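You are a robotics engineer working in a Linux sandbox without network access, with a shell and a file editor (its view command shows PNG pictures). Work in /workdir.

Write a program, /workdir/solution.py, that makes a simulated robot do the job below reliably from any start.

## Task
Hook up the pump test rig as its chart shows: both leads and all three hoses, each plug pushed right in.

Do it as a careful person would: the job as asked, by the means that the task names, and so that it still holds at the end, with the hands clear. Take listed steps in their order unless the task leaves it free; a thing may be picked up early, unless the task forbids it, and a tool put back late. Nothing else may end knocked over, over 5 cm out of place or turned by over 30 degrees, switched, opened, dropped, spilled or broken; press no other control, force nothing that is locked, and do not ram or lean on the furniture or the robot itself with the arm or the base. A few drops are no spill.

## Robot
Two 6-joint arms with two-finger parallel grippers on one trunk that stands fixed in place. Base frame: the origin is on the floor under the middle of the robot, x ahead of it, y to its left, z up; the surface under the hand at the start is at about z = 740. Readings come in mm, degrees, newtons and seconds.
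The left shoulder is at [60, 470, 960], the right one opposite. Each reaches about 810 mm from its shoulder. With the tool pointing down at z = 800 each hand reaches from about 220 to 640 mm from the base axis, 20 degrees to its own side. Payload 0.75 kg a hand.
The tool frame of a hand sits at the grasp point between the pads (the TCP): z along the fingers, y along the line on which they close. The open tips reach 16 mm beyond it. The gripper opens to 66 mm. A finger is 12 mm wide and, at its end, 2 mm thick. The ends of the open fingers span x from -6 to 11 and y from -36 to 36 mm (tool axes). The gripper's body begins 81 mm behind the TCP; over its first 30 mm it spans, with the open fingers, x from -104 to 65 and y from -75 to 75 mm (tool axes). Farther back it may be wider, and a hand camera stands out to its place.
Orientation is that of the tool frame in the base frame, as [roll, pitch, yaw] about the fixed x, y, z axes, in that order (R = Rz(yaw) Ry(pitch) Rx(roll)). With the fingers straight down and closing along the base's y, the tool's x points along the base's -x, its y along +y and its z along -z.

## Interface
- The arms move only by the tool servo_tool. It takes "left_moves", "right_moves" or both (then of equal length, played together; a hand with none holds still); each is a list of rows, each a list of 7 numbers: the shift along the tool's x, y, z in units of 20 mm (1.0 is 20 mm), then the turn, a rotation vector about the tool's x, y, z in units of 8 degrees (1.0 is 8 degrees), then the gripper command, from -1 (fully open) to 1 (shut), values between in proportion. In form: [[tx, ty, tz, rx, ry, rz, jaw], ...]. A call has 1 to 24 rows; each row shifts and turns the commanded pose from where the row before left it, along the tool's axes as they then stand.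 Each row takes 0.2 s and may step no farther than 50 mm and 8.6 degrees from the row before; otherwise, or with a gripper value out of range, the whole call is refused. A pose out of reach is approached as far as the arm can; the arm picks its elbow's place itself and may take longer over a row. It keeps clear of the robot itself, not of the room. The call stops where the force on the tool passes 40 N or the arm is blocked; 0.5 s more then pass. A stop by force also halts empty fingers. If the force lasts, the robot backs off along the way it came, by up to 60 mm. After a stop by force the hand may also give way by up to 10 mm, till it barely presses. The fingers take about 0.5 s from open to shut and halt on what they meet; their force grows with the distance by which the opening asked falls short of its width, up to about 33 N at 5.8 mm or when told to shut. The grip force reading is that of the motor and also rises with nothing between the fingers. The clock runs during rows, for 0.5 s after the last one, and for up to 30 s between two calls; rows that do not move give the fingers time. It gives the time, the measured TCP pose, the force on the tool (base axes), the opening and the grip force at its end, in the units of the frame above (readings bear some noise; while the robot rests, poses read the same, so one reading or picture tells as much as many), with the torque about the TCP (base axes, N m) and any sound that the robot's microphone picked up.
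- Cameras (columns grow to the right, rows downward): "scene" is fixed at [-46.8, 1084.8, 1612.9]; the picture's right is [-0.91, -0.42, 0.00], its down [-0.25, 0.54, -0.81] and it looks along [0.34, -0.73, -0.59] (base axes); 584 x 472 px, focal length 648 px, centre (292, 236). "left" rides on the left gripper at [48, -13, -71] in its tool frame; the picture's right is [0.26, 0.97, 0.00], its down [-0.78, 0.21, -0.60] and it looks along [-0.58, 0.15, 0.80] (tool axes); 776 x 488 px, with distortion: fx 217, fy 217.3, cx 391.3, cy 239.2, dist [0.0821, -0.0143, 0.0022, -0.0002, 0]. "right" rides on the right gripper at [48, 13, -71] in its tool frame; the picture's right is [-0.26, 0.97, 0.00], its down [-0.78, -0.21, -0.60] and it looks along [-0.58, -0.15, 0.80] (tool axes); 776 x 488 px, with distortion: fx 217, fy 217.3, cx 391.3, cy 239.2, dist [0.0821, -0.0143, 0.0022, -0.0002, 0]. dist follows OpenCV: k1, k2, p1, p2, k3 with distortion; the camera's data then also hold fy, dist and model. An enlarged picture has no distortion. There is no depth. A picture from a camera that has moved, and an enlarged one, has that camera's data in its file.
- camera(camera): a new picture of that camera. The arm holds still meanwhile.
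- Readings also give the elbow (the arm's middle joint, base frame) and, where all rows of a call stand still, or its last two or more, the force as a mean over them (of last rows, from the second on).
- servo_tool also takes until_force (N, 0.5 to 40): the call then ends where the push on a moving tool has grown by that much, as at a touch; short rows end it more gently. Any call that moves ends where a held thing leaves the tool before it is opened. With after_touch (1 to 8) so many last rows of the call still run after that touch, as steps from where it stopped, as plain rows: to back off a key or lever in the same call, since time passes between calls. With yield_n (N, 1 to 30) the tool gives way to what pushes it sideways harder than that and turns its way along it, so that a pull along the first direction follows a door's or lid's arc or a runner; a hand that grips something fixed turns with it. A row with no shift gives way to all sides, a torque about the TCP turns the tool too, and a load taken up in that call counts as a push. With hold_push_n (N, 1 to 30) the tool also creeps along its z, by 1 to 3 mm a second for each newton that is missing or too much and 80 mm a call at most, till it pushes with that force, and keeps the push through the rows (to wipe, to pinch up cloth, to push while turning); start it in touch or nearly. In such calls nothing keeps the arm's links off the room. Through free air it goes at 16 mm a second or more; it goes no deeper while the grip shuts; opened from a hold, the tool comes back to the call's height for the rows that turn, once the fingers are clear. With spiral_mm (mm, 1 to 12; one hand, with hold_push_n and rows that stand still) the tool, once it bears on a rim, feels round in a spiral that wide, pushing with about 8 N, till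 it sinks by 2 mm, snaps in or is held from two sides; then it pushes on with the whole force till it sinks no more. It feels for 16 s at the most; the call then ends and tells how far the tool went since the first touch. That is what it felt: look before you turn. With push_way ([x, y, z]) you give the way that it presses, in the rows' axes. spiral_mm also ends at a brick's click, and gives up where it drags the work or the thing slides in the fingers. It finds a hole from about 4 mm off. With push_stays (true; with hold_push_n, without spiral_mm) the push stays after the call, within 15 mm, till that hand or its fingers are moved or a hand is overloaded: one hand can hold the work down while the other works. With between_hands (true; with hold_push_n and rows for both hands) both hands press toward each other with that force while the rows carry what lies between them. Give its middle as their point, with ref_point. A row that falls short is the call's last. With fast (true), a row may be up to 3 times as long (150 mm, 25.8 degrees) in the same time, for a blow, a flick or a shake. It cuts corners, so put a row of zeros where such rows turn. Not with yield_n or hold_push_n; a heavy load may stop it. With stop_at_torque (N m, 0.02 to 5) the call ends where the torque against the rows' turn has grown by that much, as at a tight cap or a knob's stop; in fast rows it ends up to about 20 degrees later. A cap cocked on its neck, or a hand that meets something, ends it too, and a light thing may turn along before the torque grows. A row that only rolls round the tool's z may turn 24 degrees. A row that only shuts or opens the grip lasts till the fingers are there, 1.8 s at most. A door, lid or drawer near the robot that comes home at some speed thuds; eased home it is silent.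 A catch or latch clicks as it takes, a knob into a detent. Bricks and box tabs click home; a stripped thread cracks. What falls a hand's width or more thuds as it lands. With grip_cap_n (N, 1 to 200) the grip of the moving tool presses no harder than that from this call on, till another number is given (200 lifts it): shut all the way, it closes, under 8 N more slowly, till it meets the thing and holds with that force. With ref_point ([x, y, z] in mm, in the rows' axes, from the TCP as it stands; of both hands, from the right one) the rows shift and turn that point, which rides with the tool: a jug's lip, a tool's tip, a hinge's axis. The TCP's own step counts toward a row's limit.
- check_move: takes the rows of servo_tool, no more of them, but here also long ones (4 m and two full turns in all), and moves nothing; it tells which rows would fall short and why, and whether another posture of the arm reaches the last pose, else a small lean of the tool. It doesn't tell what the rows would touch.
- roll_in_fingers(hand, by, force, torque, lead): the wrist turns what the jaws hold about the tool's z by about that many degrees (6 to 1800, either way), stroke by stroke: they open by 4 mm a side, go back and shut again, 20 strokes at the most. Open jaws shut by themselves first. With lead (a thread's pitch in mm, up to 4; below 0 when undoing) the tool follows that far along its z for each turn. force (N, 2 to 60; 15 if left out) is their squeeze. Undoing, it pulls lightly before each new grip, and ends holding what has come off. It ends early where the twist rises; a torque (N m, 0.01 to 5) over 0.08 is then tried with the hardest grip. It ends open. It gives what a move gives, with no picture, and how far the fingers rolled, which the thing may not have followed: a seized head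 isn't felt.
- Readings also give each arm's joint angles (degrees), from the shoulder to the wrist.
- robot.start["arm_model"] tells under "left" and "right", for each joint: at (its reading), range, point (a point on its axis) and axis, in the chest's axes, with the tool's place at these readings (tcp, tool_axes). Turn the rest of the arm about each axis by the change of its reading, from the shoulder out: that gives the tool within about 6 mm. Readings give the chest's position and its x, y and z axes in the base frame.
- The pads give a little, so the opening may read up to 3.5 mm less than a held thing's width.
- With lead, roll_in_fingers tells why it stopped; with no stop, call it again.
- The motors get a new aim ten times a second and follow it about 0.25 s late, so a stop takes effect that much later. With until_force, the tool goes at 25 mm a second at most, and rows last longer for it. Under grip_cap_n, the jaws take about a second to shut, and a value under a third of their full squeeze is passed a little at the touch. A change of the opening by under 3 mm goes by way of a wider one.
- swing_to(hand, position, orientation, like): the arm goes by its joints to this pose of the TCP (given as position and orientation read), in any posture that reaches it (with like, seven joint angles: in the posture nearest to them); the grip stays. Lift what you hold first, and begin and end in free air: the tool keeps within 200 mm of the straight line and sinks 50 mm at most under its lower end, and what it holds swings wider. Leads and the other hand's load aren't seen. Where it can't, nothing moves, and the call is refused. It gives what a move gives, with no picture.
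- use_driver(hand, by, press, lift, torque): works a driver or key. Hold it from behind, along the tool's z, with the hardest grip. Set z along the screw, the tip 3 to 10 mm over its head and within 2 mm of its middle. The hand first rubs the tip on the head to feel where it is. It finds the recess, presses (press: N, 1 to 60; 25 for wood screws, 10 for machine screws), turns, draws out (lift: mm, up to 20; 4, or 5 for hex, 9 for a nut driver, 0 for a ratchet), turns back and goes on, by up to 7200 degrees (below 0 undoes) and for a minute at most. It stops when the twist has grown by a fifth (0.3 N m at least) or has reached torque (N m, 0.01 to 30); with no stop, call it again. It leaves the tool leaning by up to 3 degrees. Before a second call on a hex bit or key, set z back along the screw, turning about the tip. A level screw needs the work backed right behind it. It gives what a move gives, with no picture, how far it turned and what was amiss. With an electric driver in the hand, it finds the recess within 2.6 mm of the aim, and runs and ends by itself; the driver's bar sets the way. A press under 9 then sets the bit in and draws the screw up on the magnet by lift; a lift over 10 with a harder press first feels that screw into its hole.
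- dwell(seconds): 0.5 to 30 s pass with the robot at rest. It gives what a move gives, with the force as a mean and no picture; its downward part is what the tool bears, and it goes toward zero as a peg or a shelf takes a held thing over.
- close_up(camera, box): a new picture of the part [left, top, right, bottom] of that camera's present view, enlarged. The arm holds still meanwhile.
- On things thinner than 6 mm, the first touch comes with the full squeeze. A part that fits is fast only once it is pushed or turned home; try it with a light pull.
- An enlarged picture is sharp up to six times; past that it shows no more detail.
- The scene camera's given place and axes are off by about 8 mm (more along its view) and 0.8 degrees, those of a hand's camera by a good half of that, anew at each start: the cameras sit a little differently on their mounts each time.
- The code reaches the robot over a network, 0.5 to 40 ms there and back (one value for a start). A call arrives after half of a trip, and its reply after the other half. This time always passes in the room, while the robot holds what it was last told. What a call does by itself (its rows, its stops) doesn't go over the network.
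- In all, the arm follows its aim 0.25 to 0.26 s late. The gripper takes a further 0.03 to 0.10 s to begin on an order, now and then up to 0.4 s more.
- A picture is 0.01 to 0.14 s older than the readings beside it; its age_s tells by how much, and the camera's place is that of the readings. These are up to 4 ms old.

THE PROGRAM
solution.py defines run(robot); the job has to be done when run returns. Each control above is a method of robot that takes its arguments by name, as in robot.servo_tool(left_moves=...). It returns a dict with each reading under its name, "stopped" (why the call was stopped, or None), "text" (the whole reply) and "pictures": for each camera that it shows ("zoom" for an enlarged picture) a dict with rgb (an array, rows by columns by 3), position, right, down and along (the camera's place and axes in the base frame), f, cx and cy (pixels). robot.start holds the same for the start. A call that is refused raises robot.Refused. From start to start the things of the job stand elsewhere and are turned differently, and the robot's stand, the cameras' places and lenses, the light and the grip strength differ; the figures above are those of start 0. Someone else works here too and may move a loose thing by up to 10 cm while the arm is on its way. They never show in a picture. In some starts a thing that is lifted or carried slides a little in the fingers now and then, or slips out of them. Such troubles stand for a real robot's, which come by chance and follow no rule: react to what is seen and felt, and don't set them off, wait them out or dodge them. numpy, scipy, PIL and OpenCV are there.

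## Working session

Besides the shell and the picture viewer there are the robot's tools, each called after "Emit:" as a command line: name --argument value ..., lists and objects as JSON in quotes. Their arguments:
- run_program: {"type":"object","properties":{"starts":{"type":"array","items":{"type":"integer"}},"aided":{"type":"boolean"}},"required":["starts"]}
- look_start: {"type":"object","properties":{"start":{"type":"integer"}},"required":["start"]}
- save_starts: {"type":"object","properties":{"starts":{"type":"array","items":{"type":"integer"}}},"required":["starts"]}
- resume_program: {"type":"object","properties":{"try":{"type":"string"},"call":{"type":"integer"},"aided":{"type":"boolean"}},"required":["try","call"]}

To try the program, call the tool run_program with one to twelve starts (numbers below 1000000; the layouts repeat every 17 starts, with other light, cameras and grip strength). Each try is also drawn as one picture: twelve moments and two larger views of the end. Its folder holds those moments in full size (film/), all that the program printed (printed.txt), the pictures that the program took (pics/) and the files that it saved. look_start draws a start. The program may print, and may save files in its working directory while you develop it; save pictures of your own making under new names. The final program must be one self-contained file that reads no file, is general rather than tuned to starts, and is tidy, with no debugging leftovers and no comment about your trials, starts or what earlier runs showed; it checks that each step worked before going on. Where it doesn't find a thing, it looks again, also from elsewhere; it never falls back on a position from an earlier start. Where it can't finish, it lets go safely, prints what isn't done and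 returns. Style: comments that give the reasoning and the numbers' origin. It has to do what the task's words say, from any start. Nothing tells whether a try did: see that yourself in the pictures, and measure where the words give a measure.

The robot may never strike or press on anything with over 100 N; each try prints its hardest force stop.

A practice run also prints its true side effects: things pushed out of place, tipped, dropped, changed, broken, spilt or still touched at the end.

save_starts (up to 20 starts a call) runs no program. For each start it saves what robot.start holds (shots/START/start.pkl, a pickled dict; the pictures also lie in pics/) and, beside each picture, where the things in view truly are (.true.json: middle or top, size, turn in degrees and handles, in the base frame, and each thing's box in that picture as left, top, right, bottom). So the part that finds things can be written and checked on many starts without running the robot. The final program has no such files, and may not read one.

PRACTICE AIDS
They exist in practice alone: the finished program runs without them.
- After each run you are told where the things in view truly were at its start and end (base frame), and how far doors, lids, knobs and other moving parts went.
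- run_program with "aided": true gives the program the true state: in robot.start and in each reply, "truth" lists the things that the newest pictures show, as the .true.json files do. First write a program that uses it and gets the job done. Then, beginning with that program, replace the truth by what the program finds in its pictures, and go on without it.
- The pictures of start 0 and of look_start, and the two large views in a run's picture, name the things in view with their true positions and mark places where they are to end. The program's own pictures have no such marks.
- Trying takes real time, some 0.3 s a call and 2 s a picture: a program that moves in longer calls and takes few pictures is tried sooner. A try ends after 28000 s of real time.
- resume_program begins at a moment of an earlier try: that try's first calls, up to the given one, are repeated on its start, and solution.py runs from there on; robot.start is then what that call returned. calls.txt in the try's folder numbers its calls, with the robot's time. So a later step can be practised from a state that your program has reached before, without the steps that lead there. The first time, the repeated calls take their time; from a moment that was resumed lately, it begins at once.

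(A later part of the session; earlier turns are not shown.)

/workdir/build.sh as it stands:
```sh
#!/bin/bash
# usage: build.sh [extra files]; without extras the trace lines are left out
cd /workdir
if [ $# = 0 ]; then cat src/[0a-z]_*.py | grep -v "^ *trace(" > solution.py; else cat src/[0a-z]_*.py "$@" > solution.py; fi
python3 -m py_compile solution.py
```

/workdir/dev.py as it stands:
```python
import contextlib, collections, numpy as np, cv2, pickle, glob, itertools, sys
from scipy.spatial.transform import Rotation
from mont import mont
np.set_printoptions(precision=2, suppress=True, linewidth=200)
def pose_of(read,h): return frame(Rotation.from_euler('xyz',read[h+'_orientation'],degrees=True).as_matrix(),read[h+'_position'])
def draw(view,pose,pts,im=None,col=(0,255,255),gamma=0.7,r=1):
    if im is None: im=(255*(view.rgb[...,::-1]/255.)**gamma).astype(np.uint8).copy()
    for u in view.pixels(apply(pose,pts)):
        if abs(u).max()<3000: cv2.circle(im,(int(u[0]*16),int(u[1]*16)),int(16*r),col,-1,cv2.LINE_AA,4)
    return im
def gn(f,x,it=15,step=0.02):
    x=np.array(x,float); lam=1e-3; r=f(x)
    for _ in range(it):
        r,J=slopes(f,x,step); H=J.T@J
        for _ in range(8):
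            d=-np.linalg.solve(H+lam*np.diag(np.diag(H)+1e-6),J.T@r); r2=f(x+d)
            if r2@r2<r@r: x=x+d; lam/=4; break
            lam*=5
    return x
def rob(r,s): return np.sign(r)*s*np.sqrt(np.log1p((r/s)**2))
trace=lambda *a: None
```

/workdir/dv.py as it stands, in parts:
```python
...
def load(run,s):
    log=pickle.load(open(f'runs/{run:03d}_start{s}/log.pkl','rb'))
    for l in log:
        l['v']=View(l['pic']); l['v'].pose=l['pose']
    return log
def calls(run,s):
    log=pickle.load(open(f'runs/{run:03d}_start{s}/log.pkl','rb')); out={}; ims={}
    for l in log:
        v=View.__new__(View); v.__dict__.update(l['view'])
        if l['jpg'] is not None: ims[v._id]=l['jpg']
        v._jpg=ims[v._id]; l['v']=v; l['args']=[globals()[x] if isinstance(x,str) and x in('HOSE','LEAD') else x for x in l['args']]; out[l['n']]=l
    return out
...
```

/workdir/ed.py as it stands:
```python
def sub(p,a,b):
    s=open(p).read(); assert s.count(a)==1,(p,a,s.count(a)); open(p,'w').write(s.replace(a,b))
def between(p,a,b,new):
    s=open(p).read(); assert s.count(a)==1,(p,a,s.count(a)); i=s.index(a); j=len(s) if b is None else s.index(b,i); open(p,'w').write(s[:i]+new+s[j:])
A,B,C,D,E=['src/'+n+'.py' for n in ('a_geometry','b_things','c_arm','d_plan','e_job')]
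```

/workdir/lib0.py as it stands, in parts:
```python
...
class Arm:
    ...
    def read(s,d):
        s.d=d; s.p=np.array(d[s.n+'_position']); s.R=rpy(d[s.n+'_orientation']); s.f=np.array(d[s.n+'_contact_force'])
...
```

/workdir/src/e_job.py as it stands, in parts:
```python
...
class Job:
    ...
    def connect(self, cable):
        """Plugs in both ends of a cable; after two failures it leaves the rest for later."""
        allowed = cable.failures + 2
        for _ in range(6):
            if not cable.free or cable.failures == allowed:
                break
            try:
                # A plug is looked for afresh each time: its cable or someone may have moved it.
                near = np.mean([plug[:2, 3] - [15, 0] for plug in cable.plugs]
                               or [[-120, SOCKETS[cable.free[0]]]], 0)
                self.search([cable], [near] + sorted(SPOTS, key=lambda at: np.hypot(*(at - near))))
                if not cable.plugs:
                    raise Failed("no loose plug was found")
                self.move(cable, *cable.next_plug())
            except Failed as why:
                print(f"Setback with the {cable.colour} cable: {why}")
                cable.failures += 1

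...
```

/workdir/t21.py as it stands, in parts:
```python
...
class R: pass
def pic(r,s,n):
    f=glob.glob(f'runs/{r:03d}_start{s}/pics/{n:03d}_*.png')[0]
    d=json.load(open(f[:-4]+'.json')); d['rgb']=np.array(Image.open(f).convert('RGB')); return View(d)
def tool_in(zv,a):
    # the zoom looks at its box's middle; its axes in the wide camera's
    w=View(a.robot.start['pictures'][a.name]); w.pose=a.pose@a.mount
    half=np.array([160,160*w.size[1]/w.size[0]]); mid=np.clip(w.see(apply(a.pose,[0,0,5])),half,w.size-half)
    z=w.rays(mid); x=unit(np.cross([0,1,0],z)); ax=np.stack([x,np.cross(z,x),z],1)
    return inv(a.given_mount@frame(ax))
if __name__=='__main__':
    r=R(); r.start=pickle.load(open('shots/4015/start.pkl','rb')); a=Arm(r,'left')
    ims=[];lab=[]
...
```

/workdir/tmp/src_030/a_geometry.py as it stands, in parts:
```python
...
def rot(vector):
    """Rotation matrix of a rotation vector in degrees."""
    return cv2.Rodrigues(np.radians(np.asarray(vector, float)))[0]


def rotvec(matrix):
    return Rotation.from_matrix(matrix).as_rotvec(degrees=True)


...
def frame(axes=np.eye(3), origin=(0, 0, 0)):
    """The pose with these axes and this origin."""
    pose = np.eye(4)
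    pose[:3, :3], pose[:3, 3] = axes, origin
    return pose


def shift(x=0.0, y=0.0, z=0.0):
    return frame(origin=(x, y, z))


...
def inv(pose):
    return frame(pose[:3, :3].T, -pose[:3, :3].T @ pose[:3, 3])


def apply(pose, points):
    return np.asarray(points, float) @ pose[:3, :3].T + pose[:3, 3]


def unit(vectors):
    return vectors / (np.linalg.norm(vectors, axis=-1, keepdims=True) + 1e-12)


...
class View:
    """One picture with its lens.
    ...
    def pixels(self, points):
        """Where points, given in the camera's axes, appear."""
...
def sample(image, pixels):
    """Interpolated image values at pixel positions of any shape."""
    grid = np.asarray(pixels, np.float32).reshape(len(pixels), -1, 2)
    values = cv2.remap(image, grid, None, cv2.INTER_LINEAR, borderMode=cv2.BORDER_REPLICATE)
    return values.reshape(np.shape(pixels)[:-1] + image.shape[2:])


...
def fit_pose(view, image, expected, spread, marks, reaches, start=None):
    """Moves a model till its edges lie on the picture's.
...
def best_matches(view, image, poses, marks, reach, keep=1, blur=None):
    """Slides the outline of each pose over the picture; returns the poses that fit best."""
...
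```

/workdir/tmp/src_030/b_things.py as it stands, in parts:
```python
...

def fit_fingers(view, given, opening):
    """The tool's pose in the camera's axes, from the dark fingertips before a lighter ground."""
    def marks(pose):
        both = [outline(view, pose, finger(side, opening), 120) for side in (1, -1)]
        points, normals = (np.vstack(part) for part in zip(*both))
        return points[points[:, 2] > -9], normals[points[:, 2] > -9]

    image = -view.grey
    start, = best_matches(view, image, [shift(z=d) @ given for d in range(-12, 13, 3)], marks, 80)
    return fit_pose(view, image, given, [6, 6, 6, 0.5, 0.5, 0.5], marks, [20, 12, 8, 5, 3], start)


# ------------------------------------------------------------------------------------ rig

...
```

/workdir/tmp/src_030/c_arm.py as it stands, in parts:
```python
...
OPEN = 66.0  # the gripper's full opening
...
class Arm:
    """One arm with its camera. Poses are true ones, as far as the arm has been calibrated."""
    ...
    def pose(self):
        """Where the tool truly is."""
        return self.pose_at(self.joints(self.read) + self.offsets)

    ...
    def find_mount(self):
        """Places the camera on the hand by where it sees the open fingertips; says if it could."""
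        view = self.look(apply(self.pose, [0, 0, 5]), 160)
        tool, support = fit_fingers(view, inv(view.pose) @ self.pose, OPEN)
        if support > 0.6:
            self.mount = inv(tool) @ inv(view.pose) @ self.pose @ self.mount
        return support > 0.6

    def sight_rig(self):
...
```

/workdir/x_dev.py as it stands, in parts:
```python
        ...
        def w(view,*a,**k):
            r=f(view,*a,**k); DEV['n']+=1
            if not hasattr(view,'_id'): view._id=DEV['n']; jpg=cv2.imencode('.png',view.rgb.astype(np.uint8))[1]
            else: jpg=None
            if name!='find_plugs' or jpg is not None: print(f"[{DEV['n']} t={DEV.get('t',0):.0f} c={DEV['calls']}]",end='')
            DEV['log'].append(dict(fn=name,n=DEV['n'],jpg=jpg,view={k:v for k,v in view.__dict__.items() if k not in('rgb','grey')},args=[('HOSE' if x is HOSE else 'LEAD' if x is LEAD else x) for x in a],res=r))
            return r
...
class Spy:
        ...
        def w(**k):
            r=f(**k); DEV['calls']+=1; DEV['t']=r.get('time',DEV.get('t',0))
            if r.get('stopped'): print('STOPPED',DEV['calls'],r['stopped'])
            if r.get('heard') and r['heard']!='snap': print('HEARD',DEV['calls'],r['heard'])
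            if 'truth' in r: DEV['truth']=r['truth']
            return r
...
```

View /workdir/tmp/m.png

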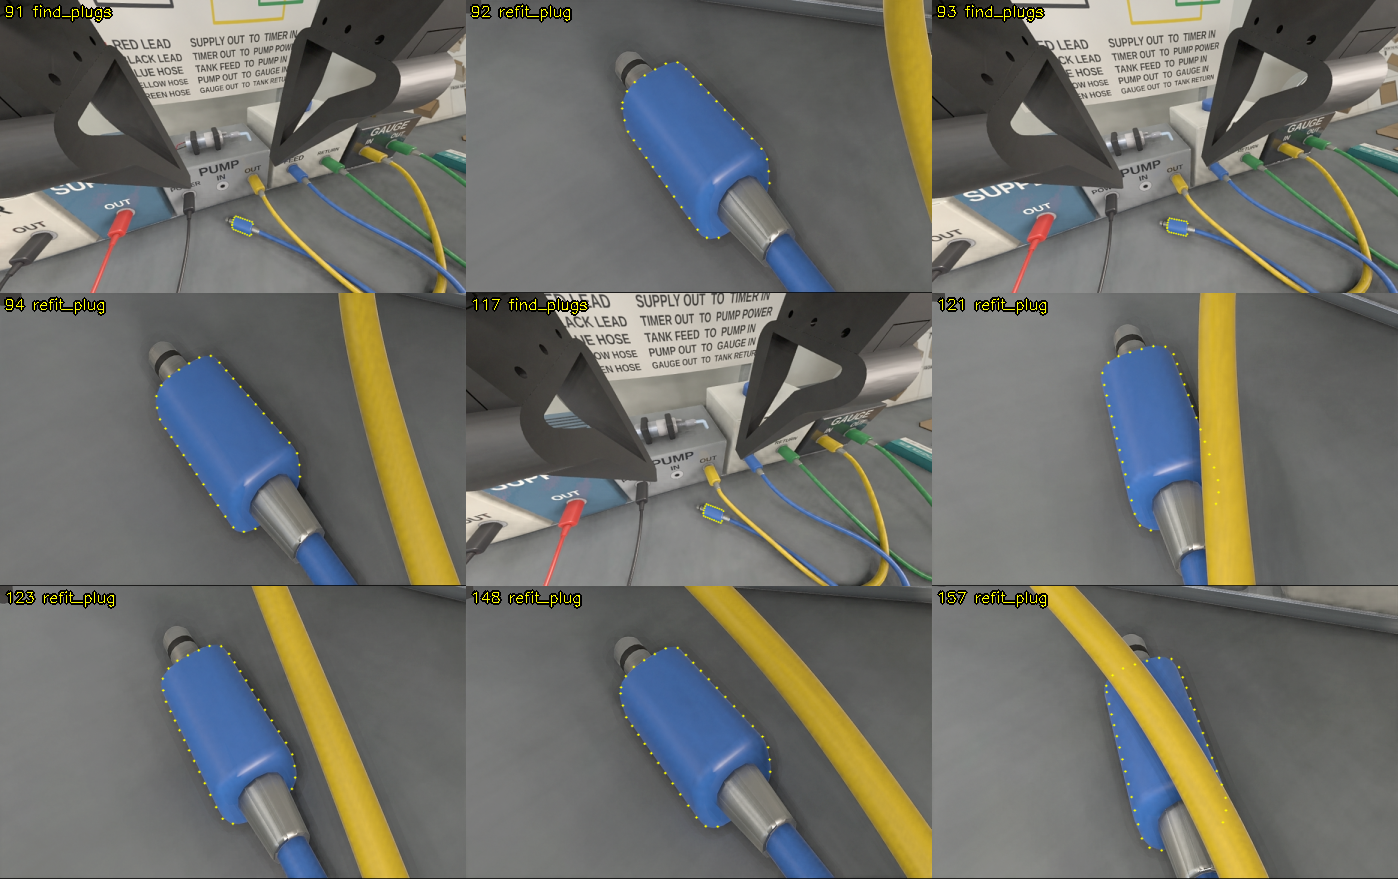

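```bash
cd /workdir && cat > tmp/e4.py <<'E'
from ed import *
sub(B,'''    image = -view.grey
    start, = best_matches(view, image, [shift(z=d) @ given for d in range(-12, 13, 3)], marks, 80)
    return fit_pose(view, image, given, [6, 6, 6, 0.5, 0.5, 0.5], marks, [20, 12, 8, 5, 3], start)
''','''    # The camera's given place is off by some 3 mm across its view and 5 mm along it. The search
    # spans five times that; 100 px are 16 mm at the fingertips.
    image, guesses = -view.grey, [shift(z=d) @ given for d in range(-27, 28, 3)]
    fits = [fit_pose(view, image, given, [12, 12, 12, 0.5, 0.5, 0.5], marks, [20, 12, 8, 5, 3], at)
            for at in best_matches(view, image, guesses, marks, 100, keep=3)]
    return max(fits, key=lambda fit: fit[1])
''')
sub(E,'''after two failures it leaves the rest for later."""
        allowed = cable.failures + 2
        for _ in range(6):''','''after three failures it leaves the rest for later."""
        allowed = cable.failures + 3
        for _ in range(8):''')
E
cp src/b_things.py tmp/b_old.py; PYTHONPATH=. python3 tmp/e4.py; cat > t23.py <<'E'
__name__='x'
exec(open('t21.py').read())
import time
new=fit_fingers
src=open('tmp/b_old.py').read(); exec(src[src.index('def fit_fingers'):src.index('# ------------------------------------------------------------------------------------ rig')].replace('def fit_fingers','def old'))
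r=R(); r.start=pickle.load(open('shots/4015/start.pkl','rb')); arms={n:Arm(r,n) for n in('left','right')}
rows=[]
for d in sorted(glob.glob('runs/02[459]_start*')+glob.glob('runs/03[01]_start*')):
    run,s=int(d[5:8]),int(d.split('start')[1])
    fs=sorted(glob.glob(d+'/pics/*.png'))[3:]; names=[f.split('_')[-1][:-4] for f in fs]
    iL=names.index('left'); iR=names.index('right')
    zs=[(i,'right' if i<iR else 'left') for i in range(iL) if names[i]=='zoom']
    for i,name in zs:
        v=pic(run,s,int(fs[i].split('/')[-1][:3])); a=arms[name]; g=tool_in(v,a)
        t0,s0=old(v,g,OPEN); t=time.time(); t1,s1=new(v,g,OPEN); dt=time.time()-t
        rows.append([s,name=='left',s0,s1,*(inv(t1)[:3,3]-a.given_mount[:3,3]),np.linalg.norm(inv(t1)[:3,3]-inv(t0)[:3,3]),(t1-g)[2,3],dt])
rows=np.array(rows); np.set_printoptions(suppress=True,linewidth=200,precision=2)
print(len(rows),'min sup new',np.sort(rows[:,3])[:5],'old',np.sort(rows[:,2])[:5],'dt',rows[:,-1].mean(),'along sd',rows[:,-2].std())
print(rows[(rows[:,7]>.5)|(np.abs(rows[:,8])>10)|(rows[:,3]<.8)])
E
OMP_NUM_THREADS=1 python3 t23.py
```

```text
84 min sup new [0.38 0.4  0.41 0.41 0.42] old [0.25 0.39 0.4  0.41 0.42] dt 0.6494003591083345 along sd 5.997314182359711
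[[1003.      0.      0.61    0.64   -6.02    0.2   -11.16    0.03    6.1     0.58]
 [1003.      1.      0.46    0.5    -3.32   -0.76   -1.57    0.02   -0.32    0.56]
 [1004.      0.      0.49    0.51   -7.23    6.72    4.52    0.08   -6.65    0.57]
 [1004.      1.      0.39    0.41   -9.24   -0.91   -3.22    0.17   -2.05    0.56]
 [1005.      0.      0.58    0.56   -6.87   -0.23   -6.17    0.06    1.43    0.56]
 [1005.      1.      0.54    0.54   -3.68    1.17   -8.28    0.07    4.8     0.71]
 [1006.      0.      0.52    0.53   -0.55   -3.56   -5.11    0.03    3.46    0.69]
 [1006.      1.      0.5     0.52   -6.54    1.94   -2.38    0.03   -1.77    0.57]
 [1007.      0.      0.57    0.56   -7.76    2.36   -3.1     0.17   -1.22    0.59]
 [1007.      1.      0.46    0.45   -4.43    3.95   -3.57    0.03    0.05    0.57]
 [1008.      0.      0.62    0.62   -2.29    4.95   -9.32    0.03    7.26    0.58]
 [1008.      1.      0.44    0.43   -3.22    4.95    1.51    0.03   -3.71    0.59]
 [1009.      0.      0.43    0.45   -4.02    0.01    1.85    0.07   -3.68    0.57]
 [1009.      1.      0.47    0.48   -6.48    1.34   -1.64    0.25   -2.24    0.58]
 [1010.      0.      0.61    0.63   -2.69    5.09   -7.33    0.07    5.41    0.78]
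 [1010.      1.      0.5     0.54   -2.      1.47   -7.61    0.18    5.08    0.6 ]
 [1011.      0.      0.51    0.52   -8.4     2.75   -0.14    0.03   -3.98    0.62]
 [1011.      1.      0.49    0.49   -5.87    5.8     2.47    0.08   -6.04    0.78]
 [1012.      0.      0.56    0.56   -3.6     6.33   -8.14    0.05    5.77    0.63]
 [1012.      1.      0.48    0.5    -4.52    3.17    1.91    0.07   -4.46    0.57]
 [1013.      0.      0.56    0.55   -3.23   -2.95    0.99    0.04   -2.97    0.73]
 [1013.      1.      0.46    0.46   -3.8     1.52   -4.15    0.16    1.24    0.63]
 [1014.      0.      0.6     0.62   -4.89   -2.95   -1.98    0.02   -1.38    0.78]
 [1014.      1.      0.5     0.5   -10.73   -0.68   -0.46    0.03   -5.18    0.78]
 [1015.      0.      0.63    0.63    2.4     3.27   -7.67    0.04    8.15    0.8 ]
 [1015.      1.      0.51    0.49   -7.1    -2.94   -5.6     0.13    1.39    0.79]
 [1016.      0.      0.62    0.66   -3.07   -2.76   -0.13    0.4    -1.92    0.76]
 [1016.      1.      0.49    0.49   -7.78    6.78    4.36    0.07   -8.77    0.71]
 [1017.      0.      0.54    0.53   -3.31   -0.97  -11.51    0.4     7.69    0.77]
 [1017.      1.      0.53    0.53   -3.82    5.51   -7.1     0.05    3.08    0.64]
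 [1018.      0.      0.66    0.65   -1.43   -4.5   -10.52    0.05    7.35    0.78]
 [1018.      1.      0.51    0.53   -6.32   -2.97   -1.9     0.03   -1.29    0.82]
 [1019.      0.      0.55    0.53   -4.57   -3.35   -7.69    0.15    3.49    0.79]
 [1019.      1.      0.48    0.5    -3.7     1.66   -1.91    0.02   -0.6     0.78]
 [2013.      0.      0.48    0.5    -9.2    -3.49   -4.57    0.03   -1.6     0.78]
 [2013.      1.      0.53    0.56  -11.47   -5.78    0.11    0.08   -5.25    0.77]
 [2013.      0.      0.48    0.48   -9.22   -3.46   -4.62    0.04   -1.56    0.68]
 [2013.      1.      0.52    0.53  -11.42   -5.75    0.17    0.09   -5.28    0.59]
 [3003.      0.      0.53    0.53   -4.55    4.6    -1.11    0.02   -0.84    0.57]
 [3003.      1.      0.42    0.43  -14.87    0.46    2.54    0.06  -10.05    0.56]
 [3023.      0.      0.47    0.47   -9.3     2.46    3.5     0.05   -7.53    0.85]
 [3023.      1.      0.52    0.51  -13.21    0.02    2.48    0.03   -9.06    0.76]
 [3033.      0.      0.63    0.6    -5.95   -1.92  -11.19    0.07    5.87    0.69]
 [3033.      1.      0.53    0.53   -1.12   -2.22  -13.12    0.08   10.71    0.73]
 [3035.      0.      0.64    0.61    2.92   -2.09  -12.45    0.14   11.64    0.67]
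 [3035.      1.      0.5     0.53   -8.02    0.47   -4.95    0.08   -0.18    0.57]
 [3050.      0.      0.49    0.49  -14.39   -1.98    1.57    0.11   -9.27    0.72]
 [3050.      1.      0.46    0.46   -9.95    2.      0.07    0.03   -5.62    0.73]
 [4000.      0.      0.51    0.51   -3.88    1.27    1.05    0.02   -2.76    0.57]
 [4000.      1.      0.63    0.64   -3.17   -1.07    0.21    0.01   -1.68    0.59]
 [4001.      0.      0.52    0.54   -3.      1.56   -5.09    0.04    2.86    0.79]
 [4001.      1.      0.49    0.51   -5.27    0.21   -3.57    0.14    0.17    0.56]
 [4002.      0.      0.46    0.5    -9.54   -4.16   -0.53    0.02   -5.25    0.68]
 [4002.      1.      0.55    0.55   -3.15   -0.22   -2.79    0.03    0.71    0.58]
 [4003.      0.      0.6     0.6    -6.97   -6.9    -2.78    0.05   -2.39    0.72]
 [4003.      1.      0.5     0.52   -4.64   -0.72   -3.31    0.13    0.43    0.7 ]
 [4004.      0.      0.52    0.53    0.46    4.55   -2.54    0.02    3.03    0.74]
 [4004.      1.      0.49    0.5    -2.45   -1.17   -1.24    0.01   -0.08    0.56]
 [4005.      0.      0.64    0.63    0.1     0.3    -4.01    0.02    3.44    0.56]
 [4005.      1.      0.44    0.51   -2.82   -4.61  -13.38    1.3    10.38    0.69]
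 [4006.      0.      0.55    0.6    -6.62    0.78   -9.31    0.05    4.34    0.68]
 [4006.      1.      0.5     0.5    -3.83    3.72   -5.77    0.13    2.24    0.54]
 [4007.      0.      0.49    0.49   -9.51   -2.03    1.32    0.14   -6.47    0.55]
 [4007.      1.      0.48    0.46   -3.82    1.75   -4.38    0.2     1.38    0.56]
 [4008.      0.      0.53    0.54   -1.01   -0.22   -7.62    0.18    5.78    0.55]
 [4008.      1.      0.47    0.48   -7.59   -0.92   -3.94    0.01   -0.58    0.71]
 [4009.      0.      0.41    0.42   -8.72    4.62   -2.84    0.03   -1.62    0.69]
 [4009.      1.      0.46    0.46   -7.05    1.18    1.38    0.03   -5.05    0.54]
 [4010.      0.      0.5     0.53   -8.08   -3.01   -4.31    0.03   -1.14    0.74]
 [4010.      1.      0.46    0.44   -4.49   -0.72   -5.62    0.36    2.44    0.56]
 [4011.      0.      0.59    0.58    1.73    0.44   -8.68    0.17    8.22    0.67]
 [4011.      1.      0.57    0.59   -1.34    6.76   -8.8     0.07    5.62    0.61]
 [4012.      0.      0.54    0.55   -0.86   -3.07   -7.27    0.05    5.16    0.56]
 [4012.      1.      0.43    0.42   -8.51    0.47    1.89    0.09   -6.14    0.54]
 [4013.      0.      0.54    0.51   -2.18    2.63   -1.25    0.17    0.26    0.6 ]
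 [4013.      1.      0.42    0.43   -2.3     4.49    0.12    0.03   -1.99    0.6 ]
 [4014.      0.      0.63    0.62   -4.46   -6.51    1.4     0.04   -4.48    0.56]
 [4014.      1.      0.55    0.55   -7.24   -0.17   -9.89    0.07    4.46    0.57]
 [4015.      0.      0.52    0.47   -4.01    0.36   -9.92    0.38    6.18    0.7 ]
 [4015.      1.      0.42    0.38  -13.13    5.85   12.16    6.82  -17.97    0.54]
 [4015.      1.      0.25    0.41  -13.11    6.01   12.55   13.98  -18.31    0.53]
 [4015.      1.      0.4     0.4   -13.14    6.04   12.56    7.26  -18.34    0.57]
 [4016.      0.      0.49    0.48   -7.22   -0.69    2.03    0.04   -5.64    0.58]
 [4016.      1.      0.5     0.48   -5.47   -2.19  -11.45    0.15    7.01    0.58]]
```

```bash
cd /workdir && cat > t24.py <<'E'
__name__='x'
exec(open('t21.py').read())
r=R(); r.start=pickle.load(open('shots/4015/start.pkl','rb')); arms={n:Arm(r,n) for n in('left','right')}
C=calls(33,4015)
np.set_printoptions(suppress=True,linewidth=200,precision=2)
for l in [l for l in C.values() if l['fn'] in('fit_socket','fit_held')][:3]:
    v=l['v']; ax=(inv(arms['left'].given_mount)@inv(v.tool)@v.pose)[:3,:3]; z=ax[:,2]
    x=unit(np.cross([0,1,0],z)); A1=np.stack([x,np.cross(z,x),z],1)
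    y=unit(np.cross(z,[1,0,0])); A2=np.stack([np.cross(y,z),y,z],1)
    k=np.cross([0,0,1],z); A3=rot(unit(k)*np.degrees(np.arcsin(np.linalg.norm(k))))
    print([rotvec(A.T@ax) for A in (A1,A2,A3)], v.centre, v.size)
E
OMP_NUM_THREADS=1 python3 t24.py
```

```text
[array([-0.  ,  0.  , -0.47]), array([-0.  ,  0.  , -0.47]), array([-0.  ,  0.  , -0.47])] [372.2 427.2] [776 487]
[array([-0.  ,  0.  , -0.48]), array([-0.  ,  0.  , -0.48]), array([-0.  ,  0.  , -0.48])] [393.3 418.6] [776 487]
[array([-0.  ,  0.  , -0.42]), array([-0.  ,  0.  , -0.42]), array([-0.  ,  0.  , -0.42])] [401.6 414.3] [776 487]
```

```bash
cd /workdir && sed -i 's/    return inv(a.given_mount@frame(ax))/    return inv(a.given_mount)/' t21.py && OMP_NUM_THREADS=1 python3 t23.py
```

```text
84 min sup new [0.82 0.84 0.87 0.87 0.87] old [0.59 0.66 0.67 0.82 0.84] dt 0.5771790061678205 along sd 5.98842588154847
[[3033.      1.      0.93    0.92    4.01   -2.35   -9.49    0.03   10.28    0.53]
 [3035.      0.      0.98    0.98    6.99   -1.05   -9.73    0.03   11.69    0.54]
 [4005.      1.      0.96    0.96    2.49   -4.92  -10.24    0.02   10.39    0.61]
 [4015.      1.      0.66    0.94   -9.24    5.5    14.84    5.75  -18.1     0.54]
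 [4015.      1.      0.59    0.98   -9.24    5.45   14.89    5.57  -18.13    0.59]
 [4015.      1.      0.67    0.97   -9.25    5.49   14.87    5.52  -18.12    0.7 ]]
```

```bash
cd /workdir && cat > tmp/e5.py <<'E'
from ed import *
sub(B,'''some 3 mm across its view and 5 mm along it. The search
    # spans five times that; 100 px are 16 mm at the fingertips.''','''some 3 mm across its view and 6 mm along it. The search
    # spans over four times that; 100 px are 16 mm at the fingertips.''')
sub(C,'''"""Places the camera on the hand by where it sees the open fingertips; says if it could."""''','''"""Places the camera on the hand by where it sees the open fingertips; says if surely."""''')
sub(C,'''        return support > 0.6
''','''        return support > 0.8  # with less, one finger may fit and the other be missed
''')
E
PYTHONPATH=. python3 tmp/e5.py; ./build.sh x_dev.py
```

```text
(no output)
```

Emit:
save_starts --starts '[3060,3061,3062,3063,3064,3065,3066,3067,3068,3069,3070,3071,3072,3073,3074,3075,3076,3077,3078,3079]'

```text
shots/3060: start.pkl, pics/000_scene.true.json, pics/000_right.true.json, pics/000_left.true.json
shots/3061: start.pkl, pics/000_scene.true.json, pics/000_right.true.json, pics/000_left.true.json
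shots/3062: start.pkl, pics/000_scene.true.json, pics/000_right.true.json, pics/000_left.true.json
shots/3063: start.pkl, pics/000_scene.true.json, pics/000_right.true.json, pics/000_left.true.json
shots/3064: start.pkl, pics/000_scene.true.json, pics/000_right.true.json, pics/000_left.true.json
shots/3065: start.pkl, pics/000_scene.true.json, pics/000_right.true.json, pics/000_left.true.json
shots/3066: start.pkl, pics/000_scene.true.json, pics/000_right.true.json, pics/000_left.true.json
shots/3067: start.pkl, pics/000_scene.true.json, pics/000_right.true.json, pics/000_left.true.json
shots/3068: start.pkl, pics/000_scene.true.json, pics/000_right.true.json, pics/000_left.true.json
shots/3069: start.pkl, pics/000_scene.true.json, pics/000_right.true.json, pics/000_left.true.json
shots/3070: start.pkl, pics/000_scene.true.json, pics/000_right.true.json, pics/000_left.true.json
shots/3071: start.pkl, pics/000_scene.true.json, pics/000_right.true.json, pics/000_left.true.json
shots/3072: start.pkl, pics/000_scene.true.json, pics/000_right.true.json, pics/000_left.true.json
shots/3073: start.pkl, pics/000_scene.true.json, pics/000_right.true.json, pics/000_left.true.json
shots/3074: start.pkl, pics/000_scene.true.json, pics/000_right.true.json, pics/000_left.true.json
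shots/3075: start.pkl, pics/000_scene.true.json, pics/000_right.true.json, pics/000_left.true.json
shots/3076: start.pkl, pics/000_scene.true.json, pics/000_right.true.json, pics/000_left.true.json
shots/3077: start.pkl, pics/000_scene.true.json, pics/000_right.true.json, pics/000_left.true.json
shots/3078: start.pkl, pics/000_scene.true.json, pics/000_right.true.json, pics/000_left.true.json
shots/3079: start.pkl, pics/000_scene.true.json, pics/000_right.true.json, pics/000_left.true.json
```

Emit:
save_starts --starts '[3080,3081,3082,3083,3084,3085,3086,3087,3088,3089,3090,3091,3092,3093,3094,3095,3096,3097,3098,3099]'

```text
shots/3080: start.pkl, pics/000_scene.true.json, pics/000_right.true.json, pics/000_left.true.json
shots/3081: start.pkl, pics/000_scene.true.json, pics/000_right.true.json, pics/000_left.true.json
shots/3082: start.pkl, pics/000_scene.true.json, pics/000_right.true.json, pics/000_left.true.json
shots/3083: start.pkl, pics/000_scene.true.json, pics/000_right.true.json, pics/000_left.true.json
shots/3084: start.pkl, pics/000_scene.true.json, pics/000_right.true.json, pics/000_left.true.json
shots/3085: start.pkl, pics/000_scene.true.json, pics/000_right.true.json, pics/000_left.true.json
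shots/3086: start.pkl, pics/000_scene.true.json, pics/000_right.true.json, pics/000_left.true.json
shots/3087: start.pkl, pics/000_scene.true.json, pics/000_right.true.json, pics/000_left.true.json
shots/3088: start.pkl, pics/000_scene.true.json, pics/000_right.true.json, pics/000_left.true.json
shots/3089: start.pkl, pics/000_scene.true.json, pics/000_right.true.json, pics/000_left.true.json
shots/3090: start.pkl, pics/000_scene.true.json, pics/000_right.true.json, pics/000_left.true.json
shots/3091: start.pkl, pics/000_scene.true.json, pics/000_right.true.json, pics/000_left.true.json
shots/3092: start.pkl, pics/000_scene.true.json, pics/000_right.true.json, pics/000_left.true.json
shots/3093: start.pkl, pics/000_scene.true.json, pics/000_right.true.json, pics/000_left.true.json
shots/3094: start.pkl, pics/000_scene.true.json, pics/000_right.true.json, pics/000_left.true.json
shots/3095: start.pkl, pics/000_scene.true.json, pics/000_right.true.json, pics/000_left.true.json
shots/3096: start.pkl, pics/000_scene.true.json, pics/000_right.true.json, pics/000_left.true.json
shots/3097: start.pkl, pics/000_scene.true.json, pics/000_right.true.json, pics/000_left.true.json
shots/3098: start.pkl, pics/000_scene.true.json, pics/000_right.true.json, pics/000_left.true.json
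shots/3099: start.pkl, pics/000_scene.true.json, pics/000_right.true.json, pics/000_left.true.json
```

Emit:
save_starts --starts '[3100,3101,3102,3103,3104,3105,3106,3107,3108,3109,3110,3111,3112,3113,3114,3115,3116,3117,3118,3119]'

```text
shots/3100: start.pkl, pics/000_scene.true.json, pics/000_right.true.json, pics/000_left.true.json
shots/3101: start.pkl, pics/000_scene.true.json, pics/000_right.true.json, pics/000_left.true.json
shots/3102: start.pkl, pics/000_scene.true.json, pics/000_right.true.json, pics/000_left.true.json
shots/3103: start.pkl, pics/000_scene.true.json, pics/000_right.true.json, pics/000_left.true.json
shots/3104: start.pkl, pics/000_scene.true.json, pics/000_right.true.json, pics/000_left.true.json
shots/3105: start.pkl, pics/000_scene.true.json, pics/000_right.true.json, pics/000_left.true.json
shots/3106: start.pkl, pics/000_scene.true.json, pics/000_right.true.json, pics/000_left.true.json
shots/3107: start.pkl, pics/000_scene.true.json, pics/000_right.true.json, pics/000_left.true.json
shots/3108: start.pkl, pics/000_scene.true.json, pics/000_right.true.json, pics/000_left.true.json
shots/3109: start.pkl, pics/000_scene.true.json, pics/000_right.true.json, pics/000_left.true.json
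shots/3110: start.pkl, pics/000_scene.true.json, pics/000_right.true.json, pics/000_left.true.json
shots/3111: start.pkl, pics/000_scene.true.json, pics/000_right.true.json, pics/000_left.true.json
shots/3112: start.pkl, pics/000_scene.true.json, pics/000_right.true.json, pics/000_left.true.json
shots/3113: start.pkl, pics/000_scene.true.json, pics/000_right.true.json, pics/000_left.true.json
shots/3114: start.pkl, pics/000_scene.true.json, pics/000_right.true.json, pics/000_left.true.json
shots/3115: start.pkl, pics/000_scene.true.json, pics/000_right.true.json, pics/000_left.true.json
shots/3116: start.pkl, pics/000_scene.true.json, pics/000_right.true.json, pics/000_left.true.json
shots/3117: start.pkl, pics/000_scene.true.json, pics/000_right.true.json, pics/000_left.true.json
shots/3118: start.pkl, pics/000_scene.true.json, pics/000_right.true.json, pics/000_left.true.json
shots/3119: start.pkl, pics/000_scene.true.json, pics/000_right.true.json, pics/000_left.true.json
```

Emit:
save_starts --starts '[3120,3121,3122,3123,3124,3125,3126,3127,3128,3129,3130,3131,3132,3133,3134,3135,3136,3137,3138,3139]'

```text
shots/3120: start.pkl, pics/000_scene.true.json, pics/000_right.true.json, pics/000_left.true.json
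shots/3121: start.pkl, pics/000_scene.true.json, pics/000_right.true.json, pics/000_left.true.json
shots/3122: start.pkl, pics/000_scene.true.json, pics/000_right.true.json, pics/000_left.true.json
shots/3123: start.pkl, pics/000_scene.true.json, pics/000_right.true.json, pics/000_left.true.json
shots/3124: start.pkl, pics/000_scene.true.json, pics/000_right.true.json, pics/000_left.true.json
shots/3125: start.pkl, pics/000_scene.true.json, pics/000_right.true.json, pics/000_left.true.json
shots/3126: start.pkl, pics/000_scene.true.json, pics/000_right.true.json, pics/000_left.true.json
shots/3127: start.pkl, pics/000_scene.true.json, pics/000_right.true.json, pics/000_left.true.json
shots/3128: start.pkl, pics/000_scene.true.json, pics/000_right.true.json, pics/000_left.true.json
shots/3129: start.pkl, pics/000_scene.true.json, pics/000_right.true.json, pics/000_left.true.json
shots/3130: start.pkl, pics/000_scene.true.json, pics/000_right.true.json, pics/000_left.true.json
shots/3131: start.pkl, pics/000_scene.true.json, pics/000_right.true.json, pics/000_left.true.json
shots/3132: start.pkl, pics/000_scene.true.json, pics/000_right.true.json, pics/000_left.true.json
shots/3133: start.pkl, pics/000_scene.true.json, pics/000_right.true.json, pics/000_left.true.json
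shots/3134: start.pkl, pics/000_scene.true.json, pics/000_right.true.json, pics/000_left.true.json
shots/3135: start.pkl, pics/000_scene.true.json, pics/000_right.true.json, pics/000_left.true.json
shots/3136: start.pkl, pics/000_scene.true.json, pics/000_right.true.json, pics/000_left.true.json
shots/3137: start.pkl, pics/000_scene.true.json, pics/000_right.true.json, pics/000_left.true.json
shots/3138: start.pkl, pics/000_scene.true.json, pics/000_right.true.json, pics/000_left.true.json
shots/3139: start.pkl, pics/000_scene.true.json, pics/000_right.true.json, pics/000_left.true.json
```

Emit:
save_starts --starts '[3140,3141,3142,3143,3144,3145,3146,3147,3148,3149,3150,3151,3152,3153,3154,3155,3156,3157,3158,3159]'

```text
shots/3140: start.pkl, pics/000_scene.true.json, pics/000_right.true.json, pics/000_left.true.json
shots/3141: start.pkl, pics/000_scene.true.json, pics/000_right.true.json, pics/000_left.true.json
shots/3142: start.pkl, pics/000_scene.true.json, pics/000_right.true.json, pics/000_left.true.json
shots/3143: start.pkl, pics/000_scene.true.json, pics/000_right.true.json, pics/000_left.true.json
shots/3144: start.pkl, pics/000_scene.true.json, pics/000_right.true.json, pics/000_left.true.json
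shots/3145: start.pkl, pics/000_scene.true.json, pics/000_right.true.json, pics/000_left.true.json
shots/3146: start.pkl, pics/000_scene.true.json, pics/000_right.true.json, pics/000_left.true.json
shots/3147: start.pkl, pics/000_scene.true.json, pics/000_right.true.json, pics/000_left.true.json
shots/3148: start.pkl, pics/000_scene.true.json, pics/000_right.true.json, pics/000_left.true.json
shots/3149: start.pkl, pics/000_scene.true.json, pics/000_right.true.json, pics/000_left.true.json
shots/3150: start.pkl, pics/000_scene.true.json, pics/000_right.true.json, pics/000_left.true.json
shots/3151: start.pkl, pics/000_scene.true.json, pics/000_right.true.json, pics/000_left.true.json
shots/3152: start.pkl, pics/000_scene.true.json, pics/000_right.true.json, pics/000_left.true.json
shots/3153: start.pkl, pics/000_scene.true.json, pics/000_right.true.json, pics/000_left.true.json
shots/3154: start.pkl, pics/000_scene.true.json, pics/000_right.true.json, pics/000_left.true.json
shots/3155: start.pkl, pics/000_scene.true.json, pics/000_right.true.json, pics/000_left.true.json
shots/3156: start.pkl, pics/000_scene.true.json, pics/000_right.true.json, pics/000_left.true.json
shots/3157: start.pkl, pics/000_scene.true.json, pics/000_right.true.json, pics/000_left.true.json
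shots/3158: start.pkl, pics/000_scene.true.json, pics/000_right.true.json, pics/000_left.true.json
shots/3159: start.pkl, pics/000_scene.true.json, pics/000_right.true.json, pics/000_left.true.json
```

```bash
cd /workdir && cat > t20.py <<'E'
exec(open('dv.py').read())
class R: pass
out=[]
for s in sorted(int(d.split('/')[1]) for d in glob.glob('shots/*')):
    if s<100: continue
    st=pickle.load(open(f'shots/{s}/start.pkl','rb')); r=R(); r.start=st
    for name in('left','right'):
        a=Arm(r,name); w=View(st['pictures'][name]); w.pose=a.pose@a.mount
        z=unit(apply(inv(w.pose),apply(a.pose,[0,0,5]))); x=unit(np.cross([0,1,0],z)); ax=np.stack([x,np.cross(z,x),z],1)
        u,v=np.meshgrid(np.arange(776.),np.arange(488.)); rays=np.stack([(u-388)/535,(v-244)/535,np.ones_like(u)],-1)@ax.T
        rgb=sample(w.rgb,w.pixels(rays*100)); P=w.pose@frame(ax)
        zv=View(dict(rgb=rgb,f=535,cx=388,cy=244,position=P[:3,3],right=P[:3,0],down=P[:3,1],along=P[:3,2]))
        g=inv(zv.pose)@a.pose
        tool,sup=fit_fingers(zv,g,OPEN); e=inv(tool)[:3,3]
        c=w.rgb.mean((0,1)); noise=np.median(np.abs(w.grey-cv2.GaussianBlur(w.grey,(0,0),1.5)))
        out.append([s,s%17,name=='left',*e,sup,(tool-g)[2,3],abs(np.degrees(np.arctan2(e[1],e[0]))),w.grey.mean(),c[0]/c[2],c[1]/np.sqrt(c[0]*c[2]),noise])
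out=np.array(out); np.save('tmp/mounts.npy',out); np.set_printoptions(suppress=True,linewidth=200,precision=2)
print('s lay left x y z sup along bearing grey r/b g noise'); print(out.mean(0),out.std(0),sep='\n')
for k,n in((6,'sup'),(7,'along'),(8,'bearing'),(3,'x'),(9,'grey'),(10,'r/b'),(12,'noise')):
    o=np.argsort(out[:,k]); print(n); print(out[np.r_[o[:2],o[-2:]]] if k!=6 else out[o[:2]])
E
OMP_NUM_THREADS=1 python3 t20.py
```

```text
s lay left x y z sup along bearing grey r/b g noise
[3079.18    8.09    0.5    46.96    0.22  -70.79    0.94   -0.42   15.07   93.89    1.03    1.03    0.69]
[120.75   4.85   0.5    4.04  12.92   4.64   0.06   5.55   3.34  12.54   0.08   0.02   0.06]
sup
[[3063.      3.      0.     48.73   12.59  -78.29    0.58    6.77   14.48   89.43    1.17    1.01    0.7 ]
 [3036.     10.      0.     43.35    7.49  -65.59    0.69   -7.25    9.8   107.17    1.07    1.      0.76]]
along
[[4015.      3.      1.     38.54   -8.23  -56.26    0.94  -18.16   12.05   88.09    1.02    1.05    0.69]
 [3108.     14.      0.     37.99    9.8   -57.45    0.93  -16.     14.46   92.31    0.95    1.      0.64]
 [3035.      9.      0.     54.64   11.89  -79.54    0.94   13.82   12.27  110.94    1.07    1.03    0.78]
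 [3089.     12.      1.     52.7   -13.34  -80.98    1.     15.3    14.21   84.21    1.06    1.04    0.74]]
bearing
[[3098.      4.      0.     43.82    3.63  -68.78    0.89   -4.15    4.74   90.91    1.02    1.      0.73]
 [3088.     11.      1.     52.47   -5.36  -68.16    0.95   -1.8     5.83   90.62    1.      1.06    0.62]
 [3012.      3.      0.     41.18   18.08  -67.62    0.74   -4.82   23.7    80.36    1.03    1.01    0.63]
 [2013.      7.      1.     40.59  -19.48  -68.88    0.9    -4.22   25.64   84.52    1.04    1.06    0.67]]
x
[[3050.      7.      0.     36.88   11.83  -65.98    0.93   -9.64   17.78   79.94    0.95    1.01    0.63]
 [3127.     16.      1.     37.31  -12.43  -65.4     0.89   -9.86   18.42   81.13    0.94    1.02    0.61]
 [3155.     10.      1.     56.57  -17.68  -77.11    1.     12.52   17.36   86.75    0.99    1.01    0.67]
 [3094.      0.      1.     57.05   -7.18  -75.69    0.97    7.44    7.18  105.88    1.04    1.06    0.69]]
grey
[[3006.     14.      1.     45.18   -9.81  -70.6     0.94   -2.84   12.25   64.13    0.9     1.06    0.59]
 [3048.      5.      1.     49.92  -10.12  -76.83    0.95    5.19   11.46   68.45    0.87    1.04    0.68]
 [3075.     15.      0.     53.58   17.2   -74.86    0.98    7.6    17.79  127.58    1.01    1.03    0.82]
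 [3078.      1.      1.     50.46   -8.8   -73.67    1.      2.34    9.89  171.86    0.98    1.04    1.14]]
r/b
[[3050.      7.      1.     42.14  -12.27  -68.49    1.     -4.83   16.24   77.32    0.78    1.06    0.6 ]
 [3060.      0.      1.     53.9   -14.38  -79.64    0.99   11.89   14.94  106.21    0.8     1.05    0.66]
 [3031.      5.      0.     48.62   12.89  -65.62    0.85   -3.52   14.85   88.66    1.26    1.      0.64]
 [3114.      3.      0.     48.04   10.12  -69.54    0.85   -0.13   11.89   81.08    1.27    0.98    0.7 ]]
noise
[[3062.      2.      1.     43.85  -14.21  -74.08    0.89    0.05   17.95   75.87    0.9     1.04    0.56]
 [3100.      6.      1.     43.72  -14.54  -67.57    0.99   -5.45   18.4    97.29    0.98    1.03    0.59]
 [3104.     10.      1.     47.36   -7.6   -69.53    1.     -1.8     9.11  110.7     1.1     1.05    0.85]
 [3078.      1.      1.     50.46   -8.8   -73.67    1.      2.34    9.89  171.86    0.98    1.04    1.14]]
```

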